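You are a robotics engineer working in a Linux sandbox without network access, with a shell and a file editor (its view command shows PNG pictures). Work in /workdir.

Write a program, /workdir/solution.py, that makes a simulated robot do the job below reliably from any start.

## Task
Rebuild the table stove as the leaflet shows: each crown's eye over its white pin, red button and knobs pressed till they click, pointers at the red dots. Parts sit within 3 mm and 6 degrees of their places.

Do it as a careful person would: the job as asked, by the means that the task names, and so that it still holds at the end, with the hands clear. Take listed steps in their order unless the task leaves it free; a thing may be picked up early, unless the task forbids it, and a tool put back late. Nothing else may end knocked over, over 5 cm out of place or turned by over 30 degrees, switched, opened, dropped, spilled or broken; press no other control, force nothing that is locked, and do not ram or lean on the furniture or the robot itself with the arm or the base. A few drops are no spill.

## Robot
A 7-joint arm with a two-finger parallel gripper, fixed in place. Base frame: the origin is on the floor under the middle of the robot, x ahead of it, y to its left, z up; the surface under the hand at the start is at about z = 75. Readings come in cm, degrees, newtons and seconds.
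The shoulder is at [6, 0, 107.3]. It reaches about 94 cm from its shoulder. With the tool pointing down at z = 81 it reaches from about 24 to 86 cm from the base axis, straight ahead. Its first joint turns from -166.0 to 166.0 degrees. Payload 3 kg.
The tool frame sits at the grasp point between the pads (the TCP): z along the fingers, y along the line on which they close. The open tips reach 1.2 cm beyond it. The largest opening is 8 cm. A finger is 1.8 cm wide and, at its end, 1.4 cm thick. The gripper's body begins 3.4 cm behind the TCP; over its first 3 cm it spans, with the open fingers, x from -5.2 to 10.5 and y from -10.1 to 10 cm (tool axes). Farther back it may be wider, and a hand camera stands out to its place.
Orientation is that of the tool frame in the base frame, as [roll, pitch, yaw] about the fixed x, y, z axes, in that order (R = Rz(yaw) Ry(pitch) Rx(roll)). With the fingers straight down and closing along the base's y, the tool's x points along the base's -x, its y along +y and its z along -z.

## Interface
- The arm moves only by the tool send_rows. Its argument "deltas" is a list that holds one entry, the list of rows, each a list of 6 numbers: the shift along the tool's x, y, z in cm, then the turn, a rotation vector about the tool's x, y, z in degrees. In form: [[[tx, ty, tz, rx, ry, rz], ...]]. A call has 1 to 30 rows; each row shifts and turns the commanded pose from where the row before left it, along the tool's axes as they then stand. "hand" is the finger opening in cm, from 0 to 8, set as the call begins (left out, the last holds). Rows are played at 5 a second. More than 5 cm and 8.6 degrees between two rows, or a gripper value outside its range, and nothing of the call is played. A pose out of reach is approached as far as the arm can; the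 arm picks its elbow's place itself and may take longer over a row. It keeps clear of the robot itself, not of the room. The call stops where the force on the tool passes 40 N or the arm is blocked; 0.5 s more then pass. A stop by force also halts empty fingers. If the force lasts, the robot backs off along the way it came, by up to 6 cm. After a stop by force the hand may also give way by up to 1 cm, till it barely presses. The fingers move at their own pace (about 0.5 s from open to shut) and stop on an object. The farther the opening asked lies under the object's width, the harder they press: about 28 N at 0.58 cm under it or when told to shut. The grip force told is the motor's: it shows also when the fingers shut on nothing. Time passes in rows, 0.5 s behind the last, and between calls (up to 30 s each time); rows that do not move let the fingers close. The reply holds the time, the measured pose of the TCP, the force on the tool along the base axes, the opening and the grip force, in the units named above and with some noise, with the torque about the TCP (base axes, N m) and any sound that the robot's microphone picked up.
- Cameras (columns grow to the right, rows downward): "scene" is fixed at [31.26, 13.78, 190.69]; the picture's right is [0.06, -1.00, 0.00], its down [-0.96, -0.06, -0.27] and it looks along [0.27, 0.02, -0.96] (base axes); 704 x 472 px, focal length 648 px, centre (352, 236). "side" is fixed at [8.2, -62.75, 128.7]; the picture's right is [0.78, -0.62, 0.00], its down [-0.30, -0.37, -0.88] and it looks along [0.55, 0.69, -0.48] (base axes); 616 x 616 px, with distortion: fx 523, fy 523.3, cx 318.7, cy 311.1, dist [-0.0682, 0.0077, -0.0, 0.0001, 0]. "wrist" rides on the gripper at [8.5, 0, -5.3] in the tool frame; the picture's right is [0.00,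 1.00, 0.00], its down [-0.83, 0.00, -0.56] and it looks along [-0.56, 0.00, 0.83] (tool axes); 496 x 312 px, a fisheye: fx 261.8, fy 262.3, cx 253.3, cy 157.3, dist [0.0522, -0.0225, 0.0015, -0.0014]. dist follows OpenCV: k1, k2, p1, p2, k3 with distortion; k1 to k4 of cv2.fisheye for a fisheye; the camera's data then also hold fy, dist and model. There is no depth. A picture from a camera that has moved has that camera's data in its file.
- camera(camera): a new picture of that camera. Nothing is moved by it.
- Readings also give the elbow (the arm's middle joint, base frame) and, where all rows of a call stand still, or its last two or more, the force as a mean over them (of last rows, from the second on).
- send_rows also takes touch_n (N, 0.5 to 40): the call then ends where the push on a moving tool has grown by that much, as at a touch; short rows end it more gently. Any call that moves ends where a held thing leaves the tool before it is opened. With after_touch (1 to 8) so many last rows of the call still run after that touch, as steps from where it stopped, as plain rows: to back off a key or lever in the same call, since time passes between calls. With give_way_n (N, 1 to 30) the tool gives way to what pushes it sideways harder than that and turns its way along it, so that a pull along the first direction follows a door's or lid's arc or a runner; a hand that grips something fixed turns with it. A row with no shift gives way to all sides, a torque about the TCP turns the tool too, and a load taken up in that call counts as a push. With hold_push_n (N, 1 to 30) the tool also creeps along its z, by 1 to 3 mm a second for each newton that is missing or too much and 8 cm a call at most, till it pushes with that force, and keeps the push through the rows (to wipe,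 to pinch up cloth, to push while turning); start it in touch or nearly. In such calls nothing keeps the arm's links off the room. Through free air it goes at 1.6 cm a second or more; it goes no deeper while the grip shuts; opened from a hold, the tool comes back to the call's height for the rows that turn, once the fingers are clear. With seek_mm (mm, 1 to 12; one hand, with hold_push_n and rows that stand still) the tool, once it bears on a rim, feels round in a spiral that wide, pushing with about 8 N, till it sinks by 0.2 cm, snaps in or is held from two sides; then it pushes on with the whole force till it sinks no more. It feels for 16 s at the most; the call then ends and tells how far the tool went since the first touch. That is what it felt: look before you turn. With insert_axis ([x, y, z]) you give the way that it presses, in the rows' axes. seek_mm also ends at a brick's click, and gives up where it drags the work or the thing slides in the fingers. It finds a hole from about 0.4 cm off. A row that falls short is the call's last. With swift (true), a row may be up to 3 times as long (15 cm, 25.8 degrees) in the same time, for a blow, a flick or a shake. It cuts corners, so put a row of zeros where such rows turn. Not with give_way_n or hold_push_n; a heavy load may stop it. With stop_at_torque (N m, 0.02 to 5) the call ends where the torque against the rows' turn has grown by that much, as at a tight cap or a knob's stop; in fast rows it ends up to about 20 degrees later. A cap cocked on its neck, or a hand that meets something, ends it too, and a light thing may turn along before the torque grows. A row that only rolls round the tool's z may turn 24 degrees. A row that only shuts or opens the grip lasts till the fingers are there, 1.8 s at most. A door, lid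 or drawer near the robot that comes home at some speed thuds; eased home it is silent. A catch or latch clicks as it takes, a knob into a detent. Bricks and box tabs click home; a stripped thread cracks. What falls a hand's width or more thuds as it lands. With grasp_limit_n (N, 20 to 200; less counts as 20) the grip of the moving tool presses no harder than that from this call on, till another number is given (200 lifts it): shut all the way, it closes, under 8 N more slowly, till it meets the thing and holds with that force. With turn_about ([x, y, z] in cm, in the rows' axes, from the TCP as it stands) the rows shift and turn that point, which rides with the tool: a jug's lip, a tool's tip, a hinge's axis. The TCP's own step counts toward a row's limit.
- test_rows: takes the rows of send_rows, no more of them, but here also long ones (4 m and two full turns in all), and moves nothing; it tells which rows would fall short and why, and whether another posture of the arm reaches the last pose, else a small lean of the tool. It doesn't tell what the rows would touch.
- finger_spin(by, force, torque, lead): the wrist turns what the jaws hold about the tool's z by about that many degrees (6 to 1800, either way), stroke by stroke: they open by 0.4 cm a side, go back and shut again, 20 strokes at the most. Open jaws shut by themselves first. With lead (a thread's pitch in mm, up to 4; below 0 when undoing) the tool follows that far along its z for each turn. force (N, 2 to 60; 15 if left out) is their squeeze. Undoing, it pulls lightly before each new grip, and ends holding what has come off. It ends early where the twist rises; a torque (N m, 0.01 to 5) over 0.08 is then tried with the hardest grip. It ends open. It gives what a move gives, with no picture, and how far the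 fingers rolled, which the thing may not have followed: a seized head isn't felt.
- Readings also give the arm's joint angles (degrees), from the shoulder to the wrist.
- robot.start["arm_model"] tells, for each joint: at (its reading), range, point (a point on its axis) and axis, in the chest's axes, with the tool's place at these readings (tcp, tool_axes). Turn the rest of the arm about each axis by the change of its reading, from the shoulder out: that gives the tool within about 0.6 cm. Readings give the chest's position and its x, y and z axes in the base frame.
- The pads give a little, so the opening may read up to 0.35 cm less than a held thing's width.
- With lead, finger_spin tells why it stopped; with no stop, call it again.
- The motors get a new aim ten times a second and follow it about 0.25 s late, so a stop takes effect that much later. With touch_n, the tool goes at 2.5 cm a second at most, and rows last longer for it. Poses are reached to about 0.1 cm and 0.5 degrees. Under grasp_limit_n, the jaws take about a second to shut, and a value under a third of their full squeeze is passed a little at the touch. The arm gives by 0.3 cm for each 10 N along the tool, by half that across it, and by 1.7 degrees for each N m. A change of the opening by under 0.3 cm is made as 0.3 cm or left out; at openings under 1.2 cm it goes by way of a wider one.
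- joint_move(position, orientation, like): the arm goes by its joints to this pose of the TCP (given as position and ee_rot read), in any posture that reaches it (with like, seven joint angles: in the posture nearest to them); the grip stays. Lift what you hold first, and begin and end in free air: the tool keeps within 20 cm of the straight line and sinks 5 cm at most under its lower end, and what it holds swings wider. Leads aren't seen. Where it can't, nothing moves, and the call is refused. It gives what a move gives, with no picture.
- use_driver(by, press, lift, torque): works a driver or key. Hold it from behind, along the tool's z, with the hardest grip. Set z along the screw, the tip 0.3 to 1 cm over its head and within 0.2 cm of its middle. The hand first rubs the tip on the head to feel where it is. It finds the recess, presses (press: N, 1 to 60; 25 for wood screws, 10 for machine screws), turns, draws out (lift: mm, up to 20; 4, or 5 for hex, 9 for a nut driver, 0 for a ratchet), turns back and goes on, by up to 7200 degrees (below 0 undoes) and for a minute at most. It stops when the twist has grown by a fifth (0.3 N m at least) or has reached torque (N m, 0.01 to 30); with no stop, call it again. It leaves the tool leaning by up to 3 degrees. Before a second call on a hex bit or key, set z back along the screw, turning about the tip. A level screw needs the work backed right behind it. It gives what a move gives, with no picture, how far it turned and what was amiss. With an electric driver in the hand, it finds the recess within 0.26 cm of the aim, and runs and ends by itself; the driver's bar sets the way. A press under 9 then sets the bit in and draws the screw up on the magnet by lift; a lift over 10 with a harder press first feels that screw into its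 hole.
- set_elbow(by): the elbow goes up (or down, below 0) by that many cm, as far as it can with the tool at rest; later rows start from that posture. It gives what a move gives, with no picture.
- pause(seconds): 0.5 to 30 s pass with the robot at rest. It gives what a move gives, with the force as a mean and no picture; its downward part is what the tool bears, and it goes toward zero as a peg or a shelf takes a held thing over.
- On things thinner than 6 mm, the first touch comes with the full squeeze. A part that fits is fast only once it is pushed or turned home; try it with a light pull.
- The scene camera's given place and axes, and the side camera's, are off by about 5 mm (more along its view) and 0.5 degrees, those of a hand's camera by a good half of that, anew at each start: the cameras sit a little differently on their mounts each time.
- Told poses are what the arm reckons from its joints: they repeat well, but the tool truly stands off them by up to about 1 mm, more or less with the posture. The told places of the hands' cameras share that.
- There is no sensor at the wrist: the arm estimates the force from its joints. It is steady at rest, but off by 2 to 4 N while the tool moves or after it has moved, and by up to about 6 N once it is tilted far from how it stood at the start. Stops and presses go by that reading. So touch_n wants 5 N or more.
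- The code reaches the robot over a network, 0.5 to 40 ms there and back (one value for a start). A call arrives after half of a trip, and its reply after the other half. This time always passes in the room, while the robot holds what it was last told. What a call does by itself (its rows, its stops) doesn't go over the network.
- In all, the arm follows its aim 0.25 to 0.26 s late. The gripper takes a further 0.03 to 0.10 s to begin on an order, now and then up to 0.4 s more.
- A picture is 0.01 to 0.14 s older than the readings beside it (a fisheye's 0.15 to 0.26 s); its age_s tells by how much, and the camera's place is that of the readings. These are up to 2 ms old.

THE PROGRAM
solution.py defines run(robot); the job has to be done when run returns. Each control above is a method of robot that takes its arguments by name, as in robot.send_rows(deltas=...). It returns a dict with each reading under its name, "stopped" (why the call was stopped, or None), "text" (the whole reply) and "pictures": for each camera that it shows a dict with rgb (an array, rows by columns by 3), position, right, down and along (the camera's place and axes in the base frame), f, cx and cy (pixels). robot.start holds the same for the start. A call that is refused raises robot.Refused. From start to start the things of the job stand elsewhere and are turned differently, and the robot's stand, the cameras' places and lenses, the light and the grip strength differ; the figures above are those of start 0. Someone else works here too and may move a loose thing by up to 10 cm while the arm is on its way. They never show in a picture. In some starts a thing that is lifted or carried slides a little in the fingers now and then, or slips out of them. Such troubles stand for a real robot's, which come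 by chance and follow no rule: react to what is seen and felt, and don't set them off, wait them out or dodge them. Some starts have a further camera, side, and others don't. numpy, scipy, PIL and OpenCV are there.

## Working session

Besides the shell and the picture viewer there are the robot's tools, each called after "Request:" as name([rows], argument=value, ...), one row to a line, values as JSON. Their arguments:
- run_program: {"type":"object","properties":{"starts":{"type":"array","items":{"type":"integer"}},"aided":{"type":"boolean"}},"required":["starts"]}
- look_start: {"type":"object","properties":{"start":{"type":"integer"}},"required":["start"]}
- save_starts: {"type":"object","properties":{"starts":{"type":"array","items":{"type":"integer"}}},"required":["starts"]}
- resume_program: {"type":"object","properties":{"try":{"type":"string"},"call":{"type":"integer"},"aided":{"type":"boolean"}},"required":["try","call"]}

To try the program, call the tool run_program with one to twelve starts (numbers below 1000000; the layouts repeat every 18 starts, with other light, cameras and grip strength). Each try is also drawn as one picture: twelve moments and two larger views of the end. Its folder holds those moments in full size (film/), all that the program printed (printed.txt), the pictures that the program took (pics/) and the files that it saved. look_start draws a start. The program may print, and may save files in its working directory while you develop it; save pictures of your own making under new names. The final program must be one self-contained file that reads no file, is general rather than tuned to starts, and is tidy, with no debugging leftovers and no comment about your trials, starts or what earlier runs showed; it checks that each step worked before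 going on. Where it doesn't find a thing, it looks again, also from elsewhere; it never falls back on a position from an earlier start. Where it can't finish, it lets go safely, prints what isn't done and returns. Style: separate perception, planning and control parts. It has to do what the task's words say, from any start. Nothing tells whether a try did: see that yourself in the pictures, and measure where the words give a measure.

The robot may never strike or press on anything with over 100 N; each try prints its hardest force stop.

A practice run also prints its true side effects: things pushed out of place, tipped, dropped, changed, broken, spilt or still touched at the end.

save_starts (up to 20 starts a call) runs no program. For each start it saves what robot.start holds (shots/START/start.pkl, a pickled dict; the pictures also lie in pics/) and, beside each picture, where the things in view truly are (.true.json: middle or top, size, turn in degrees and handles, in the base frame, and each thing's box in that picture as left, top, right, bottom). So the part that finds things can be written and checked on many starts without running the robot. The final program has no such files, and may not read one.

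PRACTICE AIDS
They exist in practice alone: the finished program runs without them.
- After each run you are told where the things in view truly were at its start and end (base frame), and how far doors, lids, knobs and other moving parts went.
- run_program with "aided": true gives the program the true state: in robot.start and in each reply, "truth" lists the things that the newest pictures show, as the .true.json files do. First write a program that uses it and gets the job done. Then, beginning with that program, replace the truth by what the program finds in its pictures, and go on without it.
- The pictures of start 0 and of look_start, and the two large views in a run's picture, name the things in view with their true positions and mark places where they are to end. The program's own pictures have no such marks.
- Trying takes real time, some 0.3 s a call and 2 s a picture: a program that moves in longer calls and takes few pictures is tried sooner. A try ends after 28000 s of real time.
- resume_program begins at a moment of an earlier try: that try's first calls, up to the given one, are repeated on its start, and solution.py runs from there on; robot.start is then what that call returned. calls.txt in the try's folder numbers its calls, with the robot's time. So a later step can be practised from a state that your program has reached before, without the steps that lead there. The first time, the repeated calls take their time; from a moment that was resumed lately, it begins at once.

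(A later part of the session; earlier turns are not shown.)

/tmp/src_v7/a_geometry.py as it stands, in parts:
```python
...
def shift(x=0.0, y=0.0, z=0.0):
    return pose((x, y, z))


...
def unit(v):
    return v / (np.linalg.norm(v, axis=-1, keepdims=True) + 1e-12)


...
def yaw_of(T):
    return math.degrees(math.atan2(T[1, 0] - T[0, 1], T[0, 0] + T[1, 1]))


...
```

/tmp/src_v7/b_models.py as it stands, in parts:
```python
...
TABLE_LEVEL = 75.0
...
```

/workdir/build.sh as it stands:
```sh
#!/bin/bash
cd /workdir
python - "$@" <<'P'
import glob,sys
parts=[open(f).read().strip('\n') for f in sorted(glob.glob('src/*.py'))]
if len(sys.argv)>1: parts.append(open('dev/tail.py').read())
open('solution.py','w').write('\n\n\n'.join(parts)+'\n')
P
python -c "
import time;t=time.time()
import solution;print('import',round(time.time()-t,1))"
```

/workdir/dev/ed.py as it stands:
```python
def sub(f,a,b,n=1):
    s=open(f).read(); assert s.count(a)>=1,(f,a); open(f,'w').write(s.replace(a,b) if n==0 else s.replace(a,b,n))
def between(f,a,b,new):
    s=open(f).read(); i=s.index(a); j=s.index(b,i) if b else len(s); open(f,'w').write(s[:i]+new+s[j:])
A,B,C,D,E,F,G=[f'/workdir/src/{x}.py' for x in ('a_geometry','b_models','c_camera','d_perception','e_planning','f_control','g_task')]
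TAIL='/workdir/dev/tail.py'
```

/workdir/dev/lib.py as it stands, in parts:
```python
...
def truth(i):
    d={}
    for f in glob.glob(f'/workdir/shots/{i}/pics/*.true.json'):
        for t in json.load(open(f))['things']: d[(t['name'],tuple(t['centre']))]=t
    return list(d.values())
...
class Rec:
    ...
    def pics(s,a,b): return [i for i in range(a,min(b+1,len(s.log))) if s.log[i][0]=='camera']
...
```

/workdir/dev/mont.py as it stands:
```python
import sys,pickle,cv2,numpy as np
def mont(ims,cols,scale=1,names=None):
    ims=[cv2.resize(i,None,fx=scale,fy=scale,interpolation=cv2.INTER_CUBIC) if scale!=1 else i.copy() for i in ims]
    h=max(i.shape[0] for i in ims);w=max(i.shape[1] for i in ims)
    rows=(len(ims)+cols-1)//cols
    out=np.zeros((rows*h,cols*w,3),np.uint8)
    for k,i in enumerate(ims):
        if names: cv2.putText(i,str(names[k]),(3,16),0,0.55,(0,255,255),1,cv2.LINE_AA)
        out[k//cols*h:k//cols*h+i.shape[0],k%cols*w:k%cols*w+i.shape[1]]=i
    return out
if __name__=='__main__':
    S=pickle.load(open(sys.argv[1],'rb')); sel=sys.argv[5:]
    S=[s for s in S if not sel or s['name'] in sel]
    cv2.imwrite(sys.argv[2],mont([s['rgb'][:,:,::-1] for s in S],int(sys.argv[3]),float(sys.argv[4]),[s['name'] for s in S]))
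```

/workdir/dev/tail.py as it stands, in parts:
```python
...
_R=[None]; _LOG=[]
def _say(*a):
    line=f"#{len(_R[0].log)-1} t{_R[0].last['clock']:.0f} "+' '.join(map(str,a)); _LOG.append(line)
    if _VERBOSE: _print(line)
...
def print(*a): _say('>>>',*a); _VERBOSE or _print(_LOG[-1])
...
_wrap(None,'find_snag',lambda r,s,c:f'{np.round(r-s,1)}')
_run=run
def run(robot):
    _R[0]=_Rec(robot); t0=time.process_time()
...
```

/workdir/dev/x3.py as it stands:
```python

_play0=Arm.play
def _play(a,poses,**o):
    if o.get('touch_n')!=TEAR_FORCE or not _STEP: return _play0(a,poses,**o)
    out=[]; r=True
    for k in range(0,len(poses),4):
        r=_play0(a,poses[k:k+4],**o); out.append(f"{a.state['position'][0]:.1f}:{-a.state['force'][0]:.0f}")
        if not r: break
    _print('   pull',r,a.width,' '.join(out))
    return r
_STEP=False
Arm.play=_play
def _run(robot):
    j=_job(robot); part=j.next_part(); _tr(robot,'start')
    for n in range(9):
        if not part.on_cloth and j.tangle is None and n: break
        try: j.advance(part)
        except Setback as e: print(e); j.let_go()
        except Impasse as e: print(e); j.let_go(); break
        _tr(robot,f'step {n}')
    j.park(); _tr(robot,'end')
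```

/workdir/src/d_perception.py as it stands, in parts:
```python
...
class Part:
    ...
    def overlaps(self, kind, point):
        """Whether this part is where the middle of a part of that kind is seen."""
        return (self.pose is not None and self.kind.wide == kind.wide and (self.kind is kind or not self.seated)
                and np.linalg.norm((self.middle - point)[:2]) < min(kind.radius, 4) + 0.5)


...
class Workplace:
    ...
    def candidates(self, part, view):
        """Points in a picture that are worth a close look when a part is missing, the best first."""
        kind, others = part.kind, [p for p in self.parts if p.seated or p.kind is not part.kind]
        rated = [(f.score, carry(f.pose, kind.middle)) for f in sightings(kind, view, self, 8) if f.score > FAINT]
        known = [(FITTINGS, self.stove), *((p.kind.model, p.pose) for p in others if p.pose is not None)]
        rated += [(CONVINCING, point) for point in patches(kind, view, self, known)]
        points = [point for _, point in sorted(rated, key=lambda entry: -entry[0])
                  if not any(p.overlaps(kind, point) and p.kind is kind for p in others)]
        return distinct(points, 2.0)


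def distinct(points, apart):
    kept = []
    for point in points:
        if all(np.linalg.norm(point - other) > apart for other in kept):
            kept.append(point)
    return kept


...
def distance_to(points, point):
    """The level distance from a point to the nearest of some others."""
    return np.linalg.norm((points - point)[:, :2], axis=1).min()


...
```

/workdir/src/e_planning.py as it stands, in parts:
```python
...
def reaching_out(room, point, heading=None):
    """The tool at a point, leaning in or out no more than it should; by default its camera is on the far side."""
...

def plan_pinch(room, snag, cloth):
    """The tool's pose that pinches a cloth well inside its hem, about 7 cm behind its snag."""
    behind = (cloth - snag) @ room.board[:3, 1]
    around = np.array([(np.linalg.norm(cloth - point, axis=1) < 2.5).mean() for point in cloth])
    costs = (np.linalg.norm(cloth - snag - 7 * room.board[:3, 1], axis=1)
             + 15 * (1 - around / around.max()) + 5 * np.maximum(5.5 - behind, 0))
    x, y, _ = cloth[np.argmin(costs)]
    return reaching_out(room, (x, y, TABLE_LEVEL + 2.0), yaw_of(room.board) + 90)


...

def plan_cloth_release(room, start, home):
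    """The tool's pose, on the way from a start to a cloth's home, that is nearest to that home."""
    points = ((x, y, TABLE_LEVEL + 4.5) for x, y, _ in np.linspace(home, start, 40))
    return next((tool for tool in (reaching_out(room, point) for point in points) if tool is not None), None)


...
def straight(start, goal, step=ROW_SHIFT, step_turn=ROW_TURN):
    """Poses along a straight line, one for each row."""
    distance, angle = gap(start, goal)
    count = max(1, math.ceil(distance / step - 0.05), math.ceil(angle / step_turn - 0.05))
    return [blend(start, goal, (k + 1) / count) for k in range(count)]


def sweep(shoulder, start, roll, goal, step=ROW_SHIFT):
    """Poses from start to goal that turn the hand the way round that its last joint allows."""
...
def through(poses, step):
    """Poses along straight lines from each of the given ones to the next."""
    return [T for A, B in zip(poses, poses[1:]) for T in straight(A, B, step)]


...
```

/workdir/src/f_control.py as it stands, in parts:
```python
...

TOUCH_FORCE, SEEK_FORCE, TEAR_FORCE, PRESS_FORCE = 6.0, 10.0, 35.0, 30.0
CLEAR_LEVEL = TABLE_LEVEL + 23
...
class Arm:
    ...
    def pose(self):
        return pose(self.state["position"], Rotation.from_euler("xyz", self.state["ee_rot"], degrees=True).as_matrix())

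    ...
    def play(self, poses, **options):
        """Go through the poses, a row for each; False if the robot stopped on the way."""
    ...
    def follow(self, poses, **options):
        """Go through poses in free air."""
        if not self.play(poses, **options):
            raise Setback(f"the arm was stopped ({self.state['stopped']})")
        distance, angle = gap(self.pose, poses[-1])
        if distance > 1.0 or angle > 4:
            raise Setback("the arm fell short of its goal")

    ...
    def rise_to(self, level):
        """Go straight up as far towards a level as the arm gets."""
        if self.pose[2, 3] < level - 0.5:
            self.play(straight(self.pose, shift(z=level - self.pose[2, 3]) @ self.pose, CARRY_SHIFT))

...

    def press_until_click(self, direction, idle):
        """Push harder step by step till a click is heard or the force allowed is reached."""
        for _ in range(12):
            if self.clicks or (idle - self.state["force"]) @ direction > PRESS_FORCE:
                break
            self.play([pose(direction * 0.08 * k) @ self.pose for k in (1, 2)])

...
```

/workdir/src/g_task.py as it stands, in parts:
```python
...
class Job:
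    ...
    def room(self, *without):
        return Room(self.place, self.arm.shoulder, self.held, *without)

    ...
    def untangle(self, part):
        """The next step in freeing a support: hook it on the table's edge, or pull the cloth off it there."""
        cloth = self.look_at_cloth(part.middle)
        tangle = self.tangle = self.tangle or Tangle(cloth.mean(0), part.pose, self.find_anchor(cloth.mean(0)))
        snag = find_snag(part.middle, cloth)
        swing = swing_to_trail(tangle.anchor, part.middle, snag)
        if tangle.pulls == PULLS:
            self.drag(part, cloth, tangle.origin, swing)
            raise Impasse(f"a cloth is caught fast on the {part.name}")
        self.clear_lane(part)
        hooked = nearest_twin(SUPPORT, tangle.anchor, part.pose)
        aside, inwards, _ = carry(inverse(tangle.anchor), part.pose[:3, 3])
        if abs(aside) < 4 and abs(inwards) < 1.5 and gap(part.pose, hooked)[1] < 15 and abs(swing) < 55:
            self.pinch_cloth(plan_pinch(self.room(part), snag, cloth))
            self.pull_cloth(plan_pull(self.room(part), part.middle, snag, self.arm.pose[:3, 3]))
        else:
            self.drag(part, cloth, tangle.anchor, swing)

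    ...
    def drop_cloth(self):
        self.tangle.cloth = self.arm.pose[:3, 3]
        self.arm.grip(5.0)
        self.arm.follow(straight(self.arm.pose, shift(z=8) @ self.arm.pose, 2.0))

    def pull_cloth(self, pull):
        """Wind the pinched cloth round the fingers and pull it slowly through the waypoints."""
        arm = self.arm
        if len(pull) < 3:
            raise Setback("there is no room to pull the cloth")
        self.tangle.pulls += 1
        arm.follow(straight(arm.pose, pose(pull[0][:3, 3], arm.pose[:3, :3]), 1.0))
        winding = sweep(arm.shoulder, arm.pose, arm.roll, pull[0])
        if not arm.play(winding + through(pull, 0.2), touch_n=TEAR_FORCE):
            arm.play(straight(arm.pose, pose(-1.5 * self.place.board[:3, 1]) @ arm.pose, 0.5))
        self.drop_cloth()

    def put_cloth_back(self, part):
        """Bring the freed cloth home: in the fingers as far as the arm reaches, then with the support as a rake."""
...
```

View /workdir/runs/051_start7/film.png

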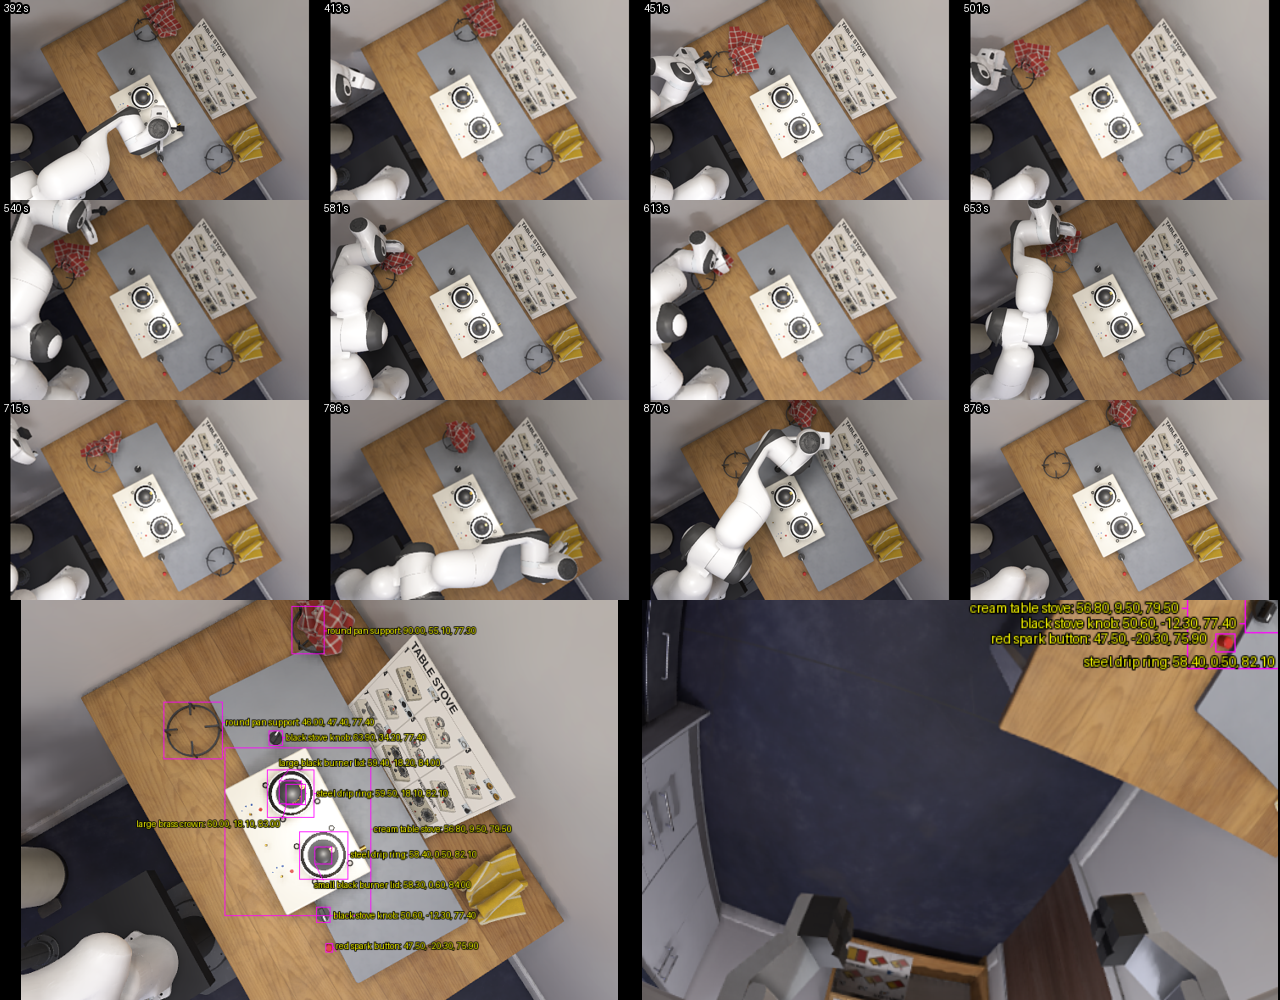

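```bash
cd /workdir && python - <<'P'
exec(open('dev/lib.py').read())
for i in (7,1,2,15):
    for t in truth(i):
        if 'towel' in t['name'] or 'napkin' in t['name']: print(i,{k:v for k,v in t.items() if k not in('box',)})
for run in ('050_start7','051_start7','048_start15','046_start2'):
    r=Rec(run); L=[(i,t) for i in r.pics(0,999) for t in r.log[i][2].get('truth',[]) if ('towel' if '7' in run[-1] else 'napkin') in t['name']]
    for i,t in (L[0],L[-1]): print(run,i,{k:v for k,v in t.items() if k not in('box','name')})
P
ls runs/051_start7; 
```

```text
050_start7 5 {'centre': [90.5, 53.3, 76.7], 'corners': [[83.3, 43.2, 78.8], [97.5, 42.2, 75.1], [102.0, 62.0, 76.2], [84.2, 63.7, 76.4]], 'top_z': 80.6, 'own_corners': [[92.4, 43.1, 75.2], [102.2, 61.1, 75.1], [89.1, 65.2, 75.1], [97.5, 42.2, 75.1]], 'lies_open': 0.3}
050_start7 314 {'centre': [86.5, 52.4, 76.1], 'corners': [[70.8, 51.7, 76.8], [88.8, 39.1, 76.0], [95.1, 50.5, 76.7], [78.8, 67.8, 75.6]], 'top_z': 79.0, 'own_corners': [[86.3, 42.9, 75.2], [78.8, 67.8, 75.6], [71.0, 57.6, 75.4], [94.5, 49.3, 75.4]], 'lies_open': 0.35}
051_start7 5 {'centre': [90.5, 53.3, 76.7], 'corners': [[83.3, 43.2, 78.8], [97.5, 42.2, 75.1], [102.0, 62.0, 76.2], [84.2, 63.7, 76.4]], 'top_z': 80.6, 'own_corners': [[92.4, 43.1, 75.2], [102.2, 61.1, 75.1], [89.1, 65.2, 75.1], [97.5, 42.2, 75.1]], 'lies_open': 0.3}
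051_start7 242 {'centre': [92.4, 54.4, 78.1], 'corners': [[88.4, 65.3, 77.6], [90.0, 45.4, 78.8], [100.0, 51.3, 77.7], [98.8, 59.9, 79.7]], 'top_z': 82.5, 'own_corners': [[96.0, 58.4, 75.1], [95.0, 60.1, 78.9], [88.4, 65.3, 77.6], [96.2, 61.4, 79.3]], 'lies_open': 0.18}
048_start15 4 {'centre': [91.1, -19.9, 76.5], 'corners': [[83.7, -26.0, 75.1], [95.7, -30.0, 75.1], [102.1, -13.2, 75.9], [83.8, -13.0, 75.1]], 'top_z': 79.8, 'own_corners': [[95.7, -30.0, 75.1], [102.5, -14.2, 75.1], [91.6, -11.7, 75.2], [98.3, -25.7, 75.1]], 'lies_open': 0.3}
048_start15 183 {'centre': [92.9, -22.3, 76.7], 'corners': [[82.5, -18.2, 75.1], [92.0, -32.5, 75.9], [97.0, -27.7, 77.1], [96.4, -15.5, 76.4]], 'top_z': 81.0, 'own_corners': [[96.7, -20.4, 75.1], [87.5, -21.7, 75.5], [82.5, -18.2, 75.1], [91.9, -18.8, 75.2]], 'lies_open': 0.23}
046_start2 4 {'centre': [96.2, -24.6, 76.7], 'corners': [[89.0, -31.2, 75.1], [100.8, -35.0, 75.1], [106.8, -18.1, 76.0], [88.4, -17.8, 75.1]], 'top_z': 80.6, 'own_corners': [[100.8, -35.0, 75.1], [107.2, -19.0, 75.1], [96.2, -17.2, 75.5], [104.0, -28.9, 75.3]], 'lies_open': 0.29}
046_start2 185 {'centre': [94.1, -24.5, 76.9], 'corners': [[82.5, -24.0, 77.3], [83.1, -28.2, 76.6], [101.7, -28.6, 78.5], [99.4, -21.5, 77.5]], 'top_z': 82.0, 'own_corners': [[88.4, -29.6, 75.4], [87.7, -24.4, 75.3], [85.3, -26.8, 76.3], [91.3, -19.7, 75.1]], 'lies_open': 0.18}
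calls.txt
film
film.png
log.txt
pics
printed.txt
rec.pkl
snap.pkl
solution.py
```

```bash
cd /workdir && python - <<'P'
exec(open('dev/ed.py').read())
between(E,"def plan_pinch","def plan_cloth_release",'''def pull_direction(room, support, snag):
    """The level direction in which a pull on a snag loads both of the hooked posts."""
    return unit((snag - support + 6 * room.board[:3, 1]) * [1, 1, 0])


def plan_pinch(room, support, snag, cloth):
    """The tool's pose that pinches a cloth well inside its hem, about 9 cm behind its snag."""
    way = pull_direction(room, support, snag)
    around = np.array([(np.linalg.norm(cloth - point, axis=1) < 2.5).mean() for point in cloth])
    costs = (np.linalg.norm(cloth - snag - 9 * way, axis=1) + 15 * (1 - around / around.max())
             + 5 * np.maximum(5.5 - (cloth - snag) @ way, 0))
    x, y, _ = cloth[np.argmin(costs)]
    return reaching_out(room, (x, y, TABLE_LEVEL + 2.0), yaw_of(room.board) + 90)


def plan_pull(room, support, snag, pinch):
    """The waypoints, as far as they are in reach, of a pull that starts with enough slack to wind the cloth."""
    way, first = pull_direction(room, support, snag), max(distance_to(snag[None], pinch) - 4, 5)
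    points = ((*(snag + way * (first + far))[:2], TABLE_LEVEL + 2.9) for far in np.linspace(0, 13, 6))
    return list(itertools.takewhile(lambda tool: tool is not None, (reaching_out(room, point) for point in points)))


''')
sub(G,"plan_pinch(self.room(part), snag, cloth)","plan_pinch(self.room(part), part.middle, snag, cloth)")
between(G,"        arm.follow(straight(arm.pose, pose(pull[0]","        self.drop_cloth()\n\n    def put_cloth_back",'''        arm.play(straight(arm.pose, pose(pull[0][:3, 3], arm.pose[:3, :3]), 1.0))
        arm.play(sweep(arm.shoulder, arm.pose, arm.roll, pull[0]))
        arm.tug(through(pull, 0.2))
''')
sub(G,"        self.arm.follow(straight(self.arm.pose, shift(z=8) @ self.arm.pose, 2.0))","        self.arm.rise_to(self.arm.pose[2, 3] + 8)")
sub(F,"    def press_until_click(",'''    def tug(self, poses):
        """Pull through close-set poses a few at a time; where the arm is held back, ease off and pull again."""
        done, tugs = 0, 0
        while done < len(poses) and tugs < TUGS:
            if self.play(poses[done:done + 4]):
                done += 4
            else:
                done, tugs = max(done - 8, 0), tugs + 1
                self.play(straight(self.pose, poses[done], 0.5))

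    def press_until_click(''')
sub(F,"TOUCH_FORCE, SEEK_FORCE, TEAR_FORCE, PRESS_FORCE = 6.0, 10.0, 35.0, 30.0","TOUCH_FORCE, SEEK_FORCE, PRESS_FORCE = 6.0, 10.0, 30.0\nTUGS = 4")
sub(D,'''        points = [point for _, point in sorted(rated, key=lambda entry: -entry[0])
                  if not any(p.overlaps(kind, point) and p.kind is kind for p in others)]
        return distinct(points, 2.0)
''','''        points = [point for _, point in sorted(rated, key=lambda entry: -entry[0])
                  if not any(p.overlaps(kind, point) and p.kind is kind for p in others)]
        mates = [p for p in self.parts if p.kind is kind and p is not part]
        return sorted(distinct(points, 2.0), key=lambda point: any(p.overlaps(kind, point) for p in mates))
''')
s=open('dev/x3.py').read()
s='''
_tug0=Arm.tug
def _tug(a,poses):
    n=len(_R[0].log); _tug0(a,poses)
    _print('   pull',a.width,' '.join(f"{o['position'][0]:.1f}:{-o['force'][0]:.0f}"+('!' if o['stopped'] else '') for _,_,o in _R[0].log[n-1:]))
Arm.tug=_tug
'''+s[s.index('def _run(robot)'):]
open('dev/x3.py','w').write(s)
P
python dev/mk.py dev/x3.py 029_start15@269 029_start2@386 029_start7@253
```

```text
(no output)
```

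Request:
resume_program(try="029_start7", call=253, aided=true)

```text
start 7: the program ran to its end; ended at 929 s after 287 calls; force stops 0; side effects: none; picture: runs/052_start7/film.png
truly, at the start (base frame, cm): cream table stove middle [55.6, 9.8, 79.5], turned -93.0 degrees; steel drip ring middle [56.5, 46.0, 76.9], turned -90.0 degrees; large brass crown middle [77.4, 34.4, 77.2], turned -115.0 degrees; large black burner lid middle [68.2, 34.6, 76.9], turned -90.0 degrees; round pan support middle [79.6, 50.6, 78.0], turned -122.0 degrees; steel drip ring middle [56.9, -25.7, 76.9], turned 89.0 degrees; small brass crown middle [77.4, -12.4, 77.2], turned -65.0 degrees; small black burner lid middle [68.2, -12.6, 76.9], turned -90.0 degrees; round pan support middle [75.3, -28.6, 78.0], turned -81.0 degrees; black stove knob middle [60.5, 34.6, 77.4], turned -60.0 degrees; black stove knob middle [49.7, -12.6, 77.4], turned 176.0 degrees; red spark button middle [47.5, -20.3, 75.9], turned 180.0 degrees
truly, at the end (base frame, cm): cream table stove middle [55.8, 9.7, 79.5], turned -93.0 degrees; steel drip ring middle [58.3, 18.4, 82.1], turned 168.0 degrees; large brass crown middle [58.8, 18.4, 83.0], turned -93.0 degrees; large black burner lid middle [58.3, 18.5, 84.0], turned -8.0 degrees; round pan support middle [43.5, 55.7, 77.4], turned -165.0 degrees; steel drip ring middle [57.6, 0.8, 82.1], turned 170.0 degrees; small brass crown middle [58.1, 0.8, 83.0], turned -92.0 degrees; small black burner lid middle [57.5, 0.8, 84.0], turned -27.0 degrees; round pan support middle [75.3, -28.8, 78.0], turned -82.0 degrees; black stove knob middle [61.2, 34.5, 77.4], turned -61.0 degrees; black stove knob middle [49.9, -12.5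, 77.4], turned 176.0 degrees; red spark button middle [47.5, -20.3, 75.9], turned 180.0 degrees
state 029_start7@253
#1 start [('round ', [79.6, 50.6, 78.0], -122.0, 7), ('grey s', [65.7, 11.0, 75.6], -90.0, 0)]
#41 step 0 [('round ', [40.3, 51.7, 77.4], -135.0, 0), ('red te', [51.8, 52.6, 76.6], None, None)]
#75 step 1 [('round ', [26.8, 52.1, 76.4], -90.0, 15), ('red te', [34.6, 57.4, 76.2], None, None)]
   pull 0.34 37.5:3 38.4:7 39.0:7 39.8:12 40.5:13 41.0:21 42.8:11 42.9:10 43.4:16 45.1:5 45.1:6 45.7:9 46.3:17 47.0:24 49.1:8 49.0:8 49.5:12 49.8:13
#127 step 2 [('round ', [27.5, 52.3, 76.4], -90.0, 11), ('red te', [42.3, 58.0, 76.7], None, None)]
   pull 0.3 38.9:15 40.7:6 41.0:11 41.9:14 42.8:5 44.1:2 44.3:3 45.1:1 45.9:1 46.7:2 47.4:5 48.3:7 48.5:18 50.6:5 50.7:3 51.5:1 52.3:3 52.5:-0
#169 step 3 [('round ', [27.0, 46.5, 76.3], -90.0, 12), ('red te', [48.5, 49.8, 77.0], None, None), ('grey s', [66.2, 10.9, 75.6], -91.0, 0)]
#285 step 4 [('round ', [43.5, 55.7, 77.4], -165.0, 0), ('red te', [88.4, 53.3, 76.6], None, None)]
#287 end [('round ', [43.5, 55.7, 77.4], -165.0, 0)]
```

```bash
cd /workdir && python - <<'P'
exec(open('dev/ed.py').read())
sub(TAIL,"_run=run\n",'''_tug0=Arm.tug
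def _tug(a,poses):
    n=len(_R[0].log); _tug0(a,poses)
    _say('   tug',a.width,' '.join(f"{o['position'][0]:.1f}:{-o['force'][0]:.0f}"+('!' if o['stopped'] else '') for _,_,o in _R[0].log[n-1:]))
Arm.tug=_tug
_run=run
''')
P
cp -r src /tmp/src_v8; ./build.sh dev
```

```text
import 0.9
```

Request:
run_program(starts=[19,20,25,33])

```text
start 19: the program ran to its end; ended at 1035 s after 633 calls; force stops 0; side effects: none; picture: runs/053_start19/film.png
truly, at the start (base frame, cm): cream table stove middle [62.7, 21.0, 80.0], turned -90.0 degrees; steel drip ring middle [56.5, 56.0, 76.9], turned -90.0 degrees; large brass crown middle [77.4, 44.4, 77.2], turned -115.0 degrees; large black burner lid middle [68.2, 44.6, 76.9], turned -90.0 degrees; round pan support middle [73.5, 56.2, 78.5], turned -100.0 degrees; steel drip ring middle [54.5, -20.1, 76.9], turned 172.0 degrees; small brass crown middle [77.4, -2.3, 77.2], turned -65.0 degrees; small black burner lid middle [68.2, -2.6, 76.9], turned -90.0 degrees; round pan support middle [78.3, -17.0, 78.0], turned 7.0 degrees; black stove knob middle [60.5, 44.6, 77.4], turned -60.0 degrees; black stove knob middle [58.4, -10.0, 77.4], turned 101.0 degrees; red spark button middle [55.4, -5.6, 77.1], turned -168.0 degrees
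truly, at the end (base frame, cm): cream table stove middle [62.7, 21.0, 80.0], turned -90.0 degrees; steel drip ring middle [65.0, 29.9, 82.4], turned -170.0 degrees; large brass crown middle [65.7, 29.8, 83.2], turned -90.0 degrees; large black burner lid middle [65.2, 29.8, 84.3], turned -48.0 degrees; round pan support middle [65.1, 29.9, 84.0], turned 0.0 degrees; steel drip ring middle [65.1, 12.2, 82.4], turned 151.0 degrees; small brass crown middle [65.6, 12.3, 83.2], turned -90.0 degrees; small black burner lid middle [65.1, 12.3, 84.3], turned 143.0 degrees; round pan support middle [65.0, 12.2, 84.0], turned 0.0 degrees; black stove knob middle [53.4, 29.8, 83.0], turned -90.0 degrees; black stove knob middle [53.4, 12.2, 83.0], turned -90.0 degrees; red spark button middle [53.4, 21.0, 82.6], turned -117.0 degrees
#633 t1035 >>> The stove is rebuilt.

start 20: the program ran to its end; ended at 1108 s after 711 calls; force stops 0; side effects: none; picture: runs/053_start20/film.png
truly, at the start (base frame, cm): cream table stove middle [67.7, 16.0, 80.0], turned -90.0 degrees; steel drip ring middle [61.5, 51.0, 76.9], turned -90.0 degrees; large brass crown middle [82.4, 39.4, 77.2], turned -115.0 degrees; large black burner lid middle [73.2, 39.6, 76.9], turned -90.0 degrees; round pan support middle [78.5, 51.2, 78.5], turned -100.0 degrees; steel drip ring middle [52.6, -18.4, 76.7], turned 143.0 degrees; small brass crown middle [81.7, -9.8, 77.2], turned 61.0 degrees; small black burner lid middle [73.2, -7.6, 76.9], turned -90.0 degrees; round pan support middle [83.8, -24.5, 78.0], turned 14.0 degrees; black stove knob middle [65.5, 39.6, 77.4], turned -60.0 degrees; black stove knob middle [65.5, -7.6, 77.4], turned -120.0 degrees;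 red spark button middle [63.9, -12.5, 77.1], turned 161.0 degrees
truly, at the end (base frame, cm): cream table stove middle [67.7, 16.0, 80.0], turned -90.0 degrees; steel drip ring middle [70.1, 24.9, 82.4], turned -169.0 degrees; large brass crown middle [70.6, 24.9, 83.2], turned -90.0 degrees; large black burner lid middle [70.1, 24.9, 84.3], turned -6.0 degrees; round pan support middle [70.0, 24.8, 84.0], turned 0.0 degrees; steel drip ring middle [70.1, 7.1, 82.4], turned 115.0 degrees; small brass crown middle [70.7, 7.2, 83.2], turned -90.0 degrees; small black burner lid middle [70.1, 7.1, 84.3], turned -110.0 degrees; round pan support middle [70.0, 7.2, 84.0], turned 90.0 degrees; black stove knob middle [58.4, 24.8, 83.0], turned -90.0 degrees; black stove knob middle [58.4, 7.2, 83.0], turned -91.0 degrees; red spark button middle [58.4, 16.0, 82.6], turned -84.0 degrees
#530 t858 >>> The left knob: it can't be seated as it is held.
#711 t1108 >>> The stove is rebuilt.

start 25: the program ran to its end; ended at 1429 s after 931 calls; force stops 0; side effects: linen towel was pushed out of place; picture: runs/053_start25/film.png
truly, at the start (base frame, cm): cream table stove middle [55.6, 9.8, 79.5], turned -93.0 degrees; steel drip ring middle [56.5, 46.0, 76.9], turned -90.0 degrees; large brass crown middle [77.4, 34.4, 77.2], turned -115.0 degrees; large black burner lid middle [68.2, 34.6, 76.9], turned -90.0 degrees; round pan support middle [79.5, 50.6, 78.0], turned -122.0 degrees; steel drip ring middle [56.9, -25.7, 76.9], turned 89.0 degrees; small brass crown middle [77.4, -12.3, 77.2], turned -65.0 degrees; small black burner lid middle [68.2, -12.6, 76.9], turned -90.0 degrees; round pan support middle [75.3, -28.5, 78.0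], turned -81.0 degrees; black stove knob middle [60.5, 34.6, 77.4], turned -60.0 degrees; black stove knob middle [49.7, -12.6, 77.4], turned 176.0 degrees; red spark button middle [47.5, -20.3, 75.9], turned 180.0 degrees
truly, at the end (base frame, cm): cream table stove middle [55.5, 9.8, 79.5], turned -93.0 degrees; steel drip ring middle [58.1, 18.5, 82.1], turned 170.0 degrees; large brass crown middle [58.6, 18.5, 83.0], turned -92.0 degrees; large black burner lid middle [58.0, 18.5, 84.0], turned -130.0 degrees; round pan support middle [58.0, 18.5, 83.7], turned -93.0 degrees; steel drip ring middle [57.5, 0.9, 82.1], turned 167.0 degrees; small brass crown middle [57.9, 0.9, 83.0], turned -93.0 degrees; small black burner lid middle [57.3, 0.9, 84.0], turned -38.0 degrees; round pan support middle [57.3, 0.8, 83.7], turned -93.0 degrees; black stove knob middle [46.5, 19.0, 81.9], turned -93.0 degrees; black stove knob middle [45.7, 1.4, 81.9], turned -93.0 degrees; red spark button middle [46.1, 10.2, 81.5], turned -161.0 degrees
#505 t816 >>> The right pan support: it does not sit in the fingers as it should.
#624 t1023 >>> The right drip ring: it does not come away.
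#931 t1429 >>> The stove is rebuilt.

start 33: the program ran to its end; ended at 960 s after 625 calls; force stops 0; side effects: none; picture: runs/053_start33/film.png
truly, at the start (base frame, cm): cream table stove middle [62.7, 21.0, 80.0], turned -90.0 degrees; steel drip ring middle [56.5, 56.0, 76.9], turned -90.0 degrees; large brass crown middle [77.4, 44.4, 77.2], turned -115.0 degrees; large black burner lid middle [68.2, 44.6, 76.9], turned -90.0 degrees; round pan support middle [73.5, 56.2, 78.5], turned -100.0 degrees; steel drip ring middle [48.5, -18.9, 76.6], turned -17.0 degrees; small brass crown middle [77.4, -2.4, 77.2], turned -65.0 degrees; small black burner lid middle [68.2, -2.6, 76.9], turned -90.0 degrees; round pan support middle [77.8, -22.6, 78.0], turned -68.0 degrees; black stove knob middle [60.5, 44.6, 77.4], turned -60.0 degrees; black stove knob middle [61.5, -9.2, 77.4], turned 6.0 degrees; red spark button middle [53.5, -4.9, 77.1], turned -132.0 degrees; grey stove board middle [65.7, 21.0, 75.6], turned -90.0 degrees
truly, at the end (base frame, cm): cream table stove middle [62.7, 21.0, 80.0], turned -90.0 degrees; steel drip ring middle [65.1, 29.7, 82.4], turned -165.0 degrees; large brass crown middle [65.6, 29.8, 83.2], turned -90.0 degrees; large black burner lid middle [65.0, 29.8, 84.3], turned -136.0 degrees; round pan support middle [65.1, 29.8, 84.0], turned 0.0 degrees; steel drip ring middle [65.0, 12.2, 82.4], turned -22.0 degrees; small brass crown middle [65.6, 12.2, 83.2], turned -89.0 degrees; small black burner lid middle [65.0, 12.1, 84.3], turned -115.0 degrees; round pan support middle [65.0, 12.2, 84.0], turned -90.0 degrees; black stove knob middle [53.4, 29.8, 83.0], turned -90.0 degrees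; black stove knob middle [53.4, 12.2, 83.0], turned -90.0 degrees; red spark button middle [53.4, 21.0, 82.6], turned -70.0 degrees
#625 t960 >>> The stove is rebuilt.
```

```bash
cd /workdir; for s in 19 20 33; do echo == $s; grep "look_at_cloth\|tug\|>>>\|rake_stroke" runs/053_start$s/log.txt | cut -c1-220; done; echo == 25; grep -v "  fit in\|  identify\|  refit\|turn in\|is_home" runs/053_start25/log.txt | cut -c1-190 | grep -v "NONE\|stopped in row" | awk -F'[# ]' '$2>240 && $2<780'
```

```text
== 19
#282 t432 look_at_cloth [ 91.9 -20.   76.7] area 244 home None
#361 t584 look_at_cloth [ 37.4 -28.6  76.7] area 216 home [ 91.9 -20.   76.7]
#386 t631    tug 0.16 39.2:2 40.0:0 40.8:1 41.6:1 42.4:1 43.2:4 44.0:2 44.7:6 45.4:11 46.2:14 47.2:16 48.0:12 49.1:5 49.5:8 50.2:15 51.5:6 51.9:10 52.1:9
#403 t659 look_at_cloth [ 41.8 -25.2  76.7] area 238 home [ 91.9 -20.   76.7]
#428 t707    tug 0.24 39.4:1 40.0:5 40.8:2 41.6:2 42.4:4 43.2:4 43.9:4 44.7:7 45.4:11 46.4:9 46.9:14 48.5:2 48.7:2 49.5:4 50.3:2 51.1:0 51.9:1 52.1:0
#441 t729 look_at_cloth [ 46.  -22.8  76.7] area 160 home [ 91.9 -20.   76.7]
#458 t776 look_at_cloth [ 93.  -21.   76.7] area 131 home [ 91.9 -20.   76.7]
#633 t1035 >>> The stove is rebuilt.
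== 20
#305 t462 look_at_cloth [ 96.8 -25.1  76.7] area 242 home None
#344 t523 look_at_cloth [ 57.3 -31.4  76.7] area 270 home [ 96.8 -25.1  76.7]
#378 t583 look_at_cloth [ 42.5 -33.2  76.7] area 220 home [ 96.8 -25.1  76.7]
#403 t631    tug 0.25 43.9:1 44.8:1 45.6:-0 46.4:1 47.1:2 48.0:2 48.8:2 49.5:3 50.4:4 51.0:8 52.1:4 52.7:7 53.4:11 54.2:18 54.8:27 57.0:-0 56.8:1 57.0:1
#418 t650 look_at_cloth [ 51.  -34.6  76.7] area 186 home [ 96.8 -25.1  76.7]
#435 t698 look_at_cloth [ 91.2 -27.8  76.7] area 192 home [ 96.8 -25.1  76.7]
#443 t712 rake_stroke (76.49 -34.94 75.89 yaw 26.0 lean 7.0) -> (89.07 -28.81 75.89 yaw 26.0 lean 7.0)
#473 t775 look_at_cloth [ 96.9 -24.2  76.7] area 192 home [ 96.8 -25.1  76.7]
#530 t858 >>> The left knob: it can't be seated as it is held.
#711 t1108 >>> The stove is rebuilt.
== 33
#282 t413 look_at_cloth [ 92.2 -19.9  76.7] area 250 home None
#355 t536 look_at_cloth [ 55.  -24.2  76.7] area 342 home [ 92.2 -19.9  76.7]
#388 t593 look_at_cloth [ 39.7 -25.3  76.7] area 329 home [ 92.2 -19.9  76.7]
#413 t640    tug 0.21 39.2:-2 40.0:-1 40.8:0 41.5:1 42.4:1 43.2:1 43.9:3 44.6:4 45.3:10 46.7:1 47.1:2 47.9:2 48.7:4 49.4:7 50.6:-0 51.1:-1 51.9:-0 52.1:0
#429 t659 look_at_cloth [ 44.5 -28.2  76.7] area 232 home [ 92.2 -19.9  76.7]
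#446 t702 look_at_cloth [ 93.5 -19.3  76.7] area 174 home [ 92.2 -19.9  76.7]
#625 t960 >>> The stove is rebuilt.
== 25
#246 t364 look_at_cloth [91.1 52.8 76.7] area 348 home None
#252 t375 find_table_edge 0.88 (23.64 52.59 74.90 yaw -89.9 lean 0.0) [0.00 1.05 -0.08 | -0.0 0.0 -0.1]
#252 t375 find_snag [7.2 0.5 0. ]
#252 t375 swing_to_trail -4
#252 t375 plan_grasp left pan support cost 1.0 [4.74 4.74 4.16 | -11.8 28.4 43.9] head -166 lean 26 reach 69.0 bend 36 roll -138
#264 t393 find_in_hand score 0.80 change [-0.03 0.01 0.07 | 0.1 -0.3 0.3] width 0.68
#271 t408 advance ==== left pan support False
#279 t417 examine left pan support at [40.4 52.1 77.1] -> True (40.45 52.08 75.07 yaw 134.8 lean 0.2)
#285 t425 look_at_cloth [53.5 53.8 76.7] area 400 home [91.1 52.8 76.7]
#285 t425 find_snag [ 6.9 -2.2  0. ]
#285 t425 swing_to_trail 18
#285 t425 plan_grasp left pan support cost 0.0 [4.66 4.66 4.02 | -2.4 5.7 45.0] head 90 lean 6 reach 61.6 bend 49 roll -27
#297 t441 find_in_hand score 0.54 change [0.31 -0.09 -0.45 | 1.5 7.8 -0.8] width 0.66
#304 t459 advance ==== left pan support False
#312 t468 examine left pan support at [27.1 52.6 76. ] -> True (27.68 52.41 74.28 yaw 88.4 lean 12.8)
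#318 t480 look_at_cloth [36.1 58.7 76.7] area 293 home [91.1 52.8 76.7]
#318 t480 find_snag [6.2 3.7 0. ]
#318 t480 swing_to_trail -31
#318 t480 plan_pinch (41.82 59.19 77.00 yaw 90.0 lean 180.0) head 0 lean 0 reach 61.1 bend 40 roll 59
#324 t499 pinch_up [41.84, 59.32, 76.43] [0.4, -1.3, 8.1] width 0.38
#324 t499 plan_pull 6 (38.22 57.60 77.90 yaw 0.0 lean 180.0) head -119 lean 0 reach 57.9 bend 37 roll -180 -> (50.64 61.43 77.90 yaw 0.0 lean 180.0) head -126 lean 0 reach 67.7 bend 53 roll 
#344 t529    tug 0.2 38.2:0 39.0:3 39.8:2 40.4:2 41.2:5 41.9:6 42.5:10 43.9:6 44.2:8 45.2:6 45.7:10 46.2:18 47.8:11 48.0:13 48.7:18 49.8:16 50.2:21 50.5:24
#346 t533 advance ==== left pan support False
#353 t542 draw_in 67 [69.6, -24.4, 4.7, 136.3, 2.3, 67.9, -144.2]
#356 t546 examine left pan support at [27.2 52.4 76.3] -> True (27.87 52.55 74.10 yaw 90.0 lean 11.7)
#362 t557 look_at_cloth [40.4 57.  76.7] area 318 home [91.1 52.8 76.7]
#362 t557 find_snag [7.2 0.5 0. ]
#362 t557 swing_to_trail -4
#362 t557 plan_pinch (43.28 52.85 77.00 yaw 90.0 lean 180.0) head 0 lean 0 reach 56.7 bend 34 roll 55
#368 t574 pinch_up [43.32, 52.9, 76.69] [-2.1, -1.9, 8.0] width 0.45
#368 t574 plan_pull 6 (39.69 53.32 77.90 yaw 0.0 lean 180.0) head -122 lean 0 reach 55.0 bend 33 roll -180 -> (52.67 53.88 77.90 yaw 0.0 lean 180.0) head -131 lean 0 reach 63.1 bend 44 roll 
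#387 t604    tug 0.38 39.1:11 40.0:22 41.0:27 41.9:34 43.4:22 43.5:24 44.5:24 45.1:26 47.5:2 46.9:1 47.6:3 48.5:2 49.2:2 49.9:8 51.1:2 51.7:2 52.5:1 52.7:1
#389 t611 advance ==== left pan support False
#397 t621 examine left pan support at [27.5 52.6 76.1] -> True (27.72 49.10 74.12 yaw 90.1 lean 12.0)
#400 t626 look_at_cloth [48.2 53.4 76.7] area 311 home [91.1 52.8 76.7]
#400 t626 plan_cloth_release (76.76 53.01 79.50 yaw -143.2 lean 141.0) head -143 lean 39 reach 70.7 bend 15 roll -180
#406 t643 pinch_up [48.11, 53.59, 77.72] [-0.4, 0.8, 7.6] width 0.82
#416 t668 look_at_cloth [79.2 54.1 76.7] area 232 home [91.1 52.8 76.7]
#416 t668 plan_cloth_release False
#422 t678 examine left pan support at [27.3 49.1 76.1] -> True (27.72 49.13 74.09 yaw 0.1 lean 11.9)
#422 t678 rake_stroke (62.54 55.90 77.09 yaw -6.2 lean 7.0) -> (82.73 53.71 75.89 yaw -6.2 lean 7.0)
#422 t678 plan_grasp left pan support cost 2.4 [4.75 4.75 4.17 | -42.1 -17.4 -129.5] head -138 lean 29 reach 62.1 bend 74 roll -159
#434 t696 find_in_hand score 0.41 change [-0.09 0.02 0.12 | 0.1 0.6 -0.6] width 0.68
#434 t696 plan_set_down (36.29 49.41 75.00 yaw -15.0 lean 0.0) head -149 lean 35 reach 67.8 bend 88 roll -163
#447 t722 look_at_cloth [79.1 54.2 76.7] area 233 home [91.1 52.8 76.7]
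#447 t722 advance ==== left pan support False
#453 t730 examine left pan support at [36.4 49.5 77. ] -> True (36.39 49.46 75.07 yaw -15.3 lean 0.3)
#453 t730 plan_grasp left pan support cost 0.0 [4.63 4.63 3.95 | 0.0 0.0 45.0] head 30 lean 0 reach 55.6 bend 35 roll 26
#464 t748 find_in_hand score 0.76 change [-0.01 -0.03 0.00 | -0.1 0.2 0.1] width 0.68
#469 t758 find_in_hand score 0.77 change [-0.00 0.04 -0.01 | 0.1 0.3 0.1] width 0.68
#473 t762 find_in_hand score 0.71 change [0.00 -0.03 -0.01 | 0.0 0.2 -0.0] width 0.68
#477 t770 insert left pan support True left [-0.02 0.02 -0.04 | -0.1 0.1 0.2] head 42 lean 3 reach 51.6 bend 35 roll -17 j7 -20.7
#482 t776 sits_well left pan support True 1v [-0.04 -0.01 0.02 | -0.1 -0.0 -0.3] sight 0.62
#482 t776 advance ==== left pan support True
#488 t786 examine right pan support at [ 75.5 -28.4  77.2] -> True (75.33 -28.33 75.74 yaw 8.8 lean 6.2)
#488 t786 plan_grasp right pan support cost 0.0 [4.63 4.63 3.95 | 0.0 0.0 45.0] head 144 lean 6 reach 61.5 bend 48 roll -171
#500 t806 find_in_hand score 0.79 change [-0.08 0.02 -0.20 | 0.2 8.8 -3.7] width 0.68
#505 t816 find_in_hand score 0.11 change [0.33 0.04 -0.42 | 10.1 -3.0 -2.3] width 0.92
#505 t816 >>> The right pan support: it does not sit in the fingers as it should.
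#506 t823 plan_set_down (63.61 -24.66 76.20 yaw 0.0 lean 0.0) head 49 lean 9 reach 58.4 bend 45 roll -57
#521 t847 examine right pan support at [ 63.8 -24.7  78.2] -> False (63.79 -24.73 76.20 yaw 0.7 lean 0.0)
#523 t857 take_stock right pan support (73.63 -25.22 75.63 yaw 12.2 lean 0.8); left knob (60.50 34.74 76.20 yaw -62.5 lean 0.7); right knob (49.73 -12.55 76.20 yaw 178.8 lean 0.2); red butto
#523 t857 candidates right pan support [[73.6, -25.2, 77.6]]
#529 t878 examine right pan support at [ 73.6 -25.2  77.6] -> True (73.44 -25.30 76.31 yaw 12.0 lean 0.2)
#538 t892 sits_well left pan support True 3v [-0.03 -0.01 0.07 | 0.1 -0.3 -0.4] sight 0.97
#538 t892 sits_well small lid True 3v [-0.18 -0.02 0.07 | 1.3 -0.3 0.0] sight 1.00
#538 t892 sits_well large lid True 3v [-0.08 -0.04 -0.01 | -1.9 2.6 -0.0] sight 0.89
#538 t892 sits_well small crown True 3v [-0.11 -0.09 0.27 | -3.7 1.6 0.3] sight 0.64
#538 t892 sits_well large crown True 3v [0.04 0.01 0.32 | 0.4 -1.8 -0.8] sight 0.51
#538 t892 sits_well right drip ring False 3v [0.05 0.01 -0.09 | -0.1 0.2 0.0] sight 0.83
#547 t906 sits_well right drip ring False 3v [0.05 0.01 -0.09 | -0.1 0.2 0.0] sight 0.83
#547 t906 sits_well left drip ring True 3v [-0.02 -0.04 -0.09 | 0.2 -0.1 -0.0] sight 0.73
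#547 t906 inspect ==== ['right drip ring', 'right pan support', 'left knob', 'right knob', 'red button']
#547 t906 advance ==== right pan support False
#552 t912 examine right drip ring at [57.4  0.8 82.1] -> True (57.40 -0.52 81.67 yaw 9.0 lean 3.7)
#558 t919 examine small lid at [57.2  1.1 84. ] -> True (57.29 1.07 83.18 yaw -4.7 lean 4.6)
#558 t919 plan_grasp small lid cost 0.1 [0.17 0.00 1.97 | 0.0 8.0 0.0] head -54 lean 6 reach 42.6 bend 30 roll 44
#568 t940 plan_set_down (36.22 -27.64 75.00 yaw -45.0 lean 0.0) head -45 lean 8 reach 36.3 bend 21 roll 2
#574 t953 advance ==== right drip ring False
#582 t963 examine right drip ring at [57.4 -0.5 82.4] -> True (57.39 -0.53 81.66 yaw 11.0 lean 3.6)
#588 t970 examine small crown at [57.3  1.  83.1] -> True (57.49 0.97 81.84 yaw -93.0 lean 3.9)
#588 t970 plan_grasp small crown cost 0.1 [0.10 0.14 2.34 | -8.7 -4.5 -124.8] head 142 lean 5 reach 43.6 bend 32 roll -150
#598 t984 plan_set_down (57.28 -21.93 76.20 yaw -105.0 lean 0.0) head 130 lean 8 reach 50.3 bend 37 roll -159
#604 t996 advance ==== right drip ring False
#612 t1005 examine right drip ring at [57.3 -0.5 82.4] -> True (57.39 -0.54 81.69 yaw 6.2 lean 3.8)
#612 t1005 plan_grasp right drip ring cost 0.0 [0.00 -5.86 1.96 | 15.0 0.0 0.0] head 86 lean 11 reach 52.5 bend 49 roll -89
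#624 t1023 >>> The right drip ring: it does not come away.
#633 t1034 examine right drip ring at [57.1 -0.6 83.7] -> True (57.39 -0.31 81.63 yaw 29.2 lean 4.2)
#633 t1034 plan_grasp right drip ring cost 0.3 [0.00 -5.70 1.91 | 7.0 0.0 0.0] head 79 lean 5 reach 49.4 bend 37 roll -86
#645 t1051 find_in_hand score 0.67 change [0.08 0.03 0.04 | 0.4 0.7 -2.6] width 0.13
#650 t1057 find_in_hand score 0.67 change [0.02 -0.05 -0.08 | -0.3 -0.1 0.4] width 0.13
#654 t1062 find_in_hand score 0.72 change [0.01 0.00 0.01 | -0.1 0.1 -0.2] width 0.13
#658 t1069 insert right drip ring True left [-0.02 -0.09 0.02 | 0.2 -0.0 0.1] head 90 lean 25 reach 58.0 bend 69 roll -90 j7 -79.9
#663 t1075 sits_well right drip ring True 1v [0.01 0.11 -0.07 | -0.0 0.0 0.0] sight 0.75
#663 t1075 advance ==== right drip ring True
#673 t1086 examine small crown at [ 57.3 -22.   77.2] -> True (57.42 -22.01 76.19 yaw -104.6 lean 0.2)
#673 t1086 plan_grasp small crown cost 0.0 [0.02 0.08 2.35 | -3.7 -2.8 -105.0] head 150 lean 4 reach 49.2 bend 31 roll -174
#686 t1105 find_in_hand score 0.81 change [-0.01 0.05 -0.09 | -0.5 0.0 -0.3] width 4.02
#689 t1109 find_in_hand score 0.80 change [0.02 -0.04 -0.04 | 0.5 0.1 0.1] width 4.02
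#693 t1113 find_in_hand score 0.77 change [-0.01 -0.01 0.00 | -0.1 0.3 0.2] width 4.02
#697 t1119 insert small crown True left [0.09 0.05 -0.06 | -0.1 0.0 0.1] head 162 lean 1 reach 42.6 bend 28 roll -163 j7 -145.4
#702 t1125 sits_well small crown True 1v [0.04 0.00 -0.03 | -0.0 0.1 0.2] sight 0.96
#702 t1125 advance ==== small crown True
#711 t1136 examine small lid at [ 36.3 -27.7  75.8] -> True (36.30 -27.71 74.94 yaw -70.5 lean 0.1)
#711 t1136 plan_grasp small lid cost 0.2 [0.25 0.00 1.95 | 0.0 12.0 0.0] head -41 lean 12 reach 37.9 bend 27 roll -1
#724 t1154 find_in_hand score 0.98 change [0.02 -0.03 0.04 | 1.1 -0.8 0.7] width 4.08
#728 t1160 find_in_hand score 0.84 change [0.05 0.03 -0.02 | 0.1 0.3 0.4] width 4.08
#732 t1164 find_in_hand score 0.65 change [-0.06 -0.02 0.10 | -0.4 -0.7 -0.6] width 4.08
#735 t1168 insert small lid True left [0.02 0.00 -0.14 | 0.0 0.1 0.1] head 7 lean 7 reach 45.2 bend 40 roll -2 j7 11.3
#740 t1174 sits_well small lid True 1v [-0.01 0.03 0.02 | 0.8 0.1 0.0] sight 0.87
#740 t1174 advance ==== small lid True
#746 t1182 examine right pan support at [ 73.4 -25.3  78.3] -> True (73.46 -25.29 76.26 yaw 12.0 lean 0.3)
#746 t1182 plan_grasp right pan support cost 0.0 [4.63 4.63 3.95 | 0.0 0.0 45.0] head 57 lean 0 reach 65.2 bend 50 roll -72
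#757 t1198 find_in_hand score 0.75 change [0.03 -0.01 0.04 | -0.1 0.3 -0.0] width 0.68
#761 t1206 find_in_hand score 0.74 change [0.00 0.02 0.04 | 0.1 0.4 0.1] width 0.68
#764 t1210 find_in_hand score 0.75 change [0.03 -0.01 -0.01 | -0.0 0.1 -0.0] width 0.68
#768 t1218 insert right pan support True left [0.02 -0.08 -0.07 | -0.1 0.3 -0.1] head 43 lean 3 reach 46.4 bend 29 roll -35 j7 -15.0
#773 t1224 sits_well right pan support True 1v [0.08 0.01 0.06 | -0.1 -0.1 -0.1] sight 0.62
#773 t1224 advance ==== right pan support True
```

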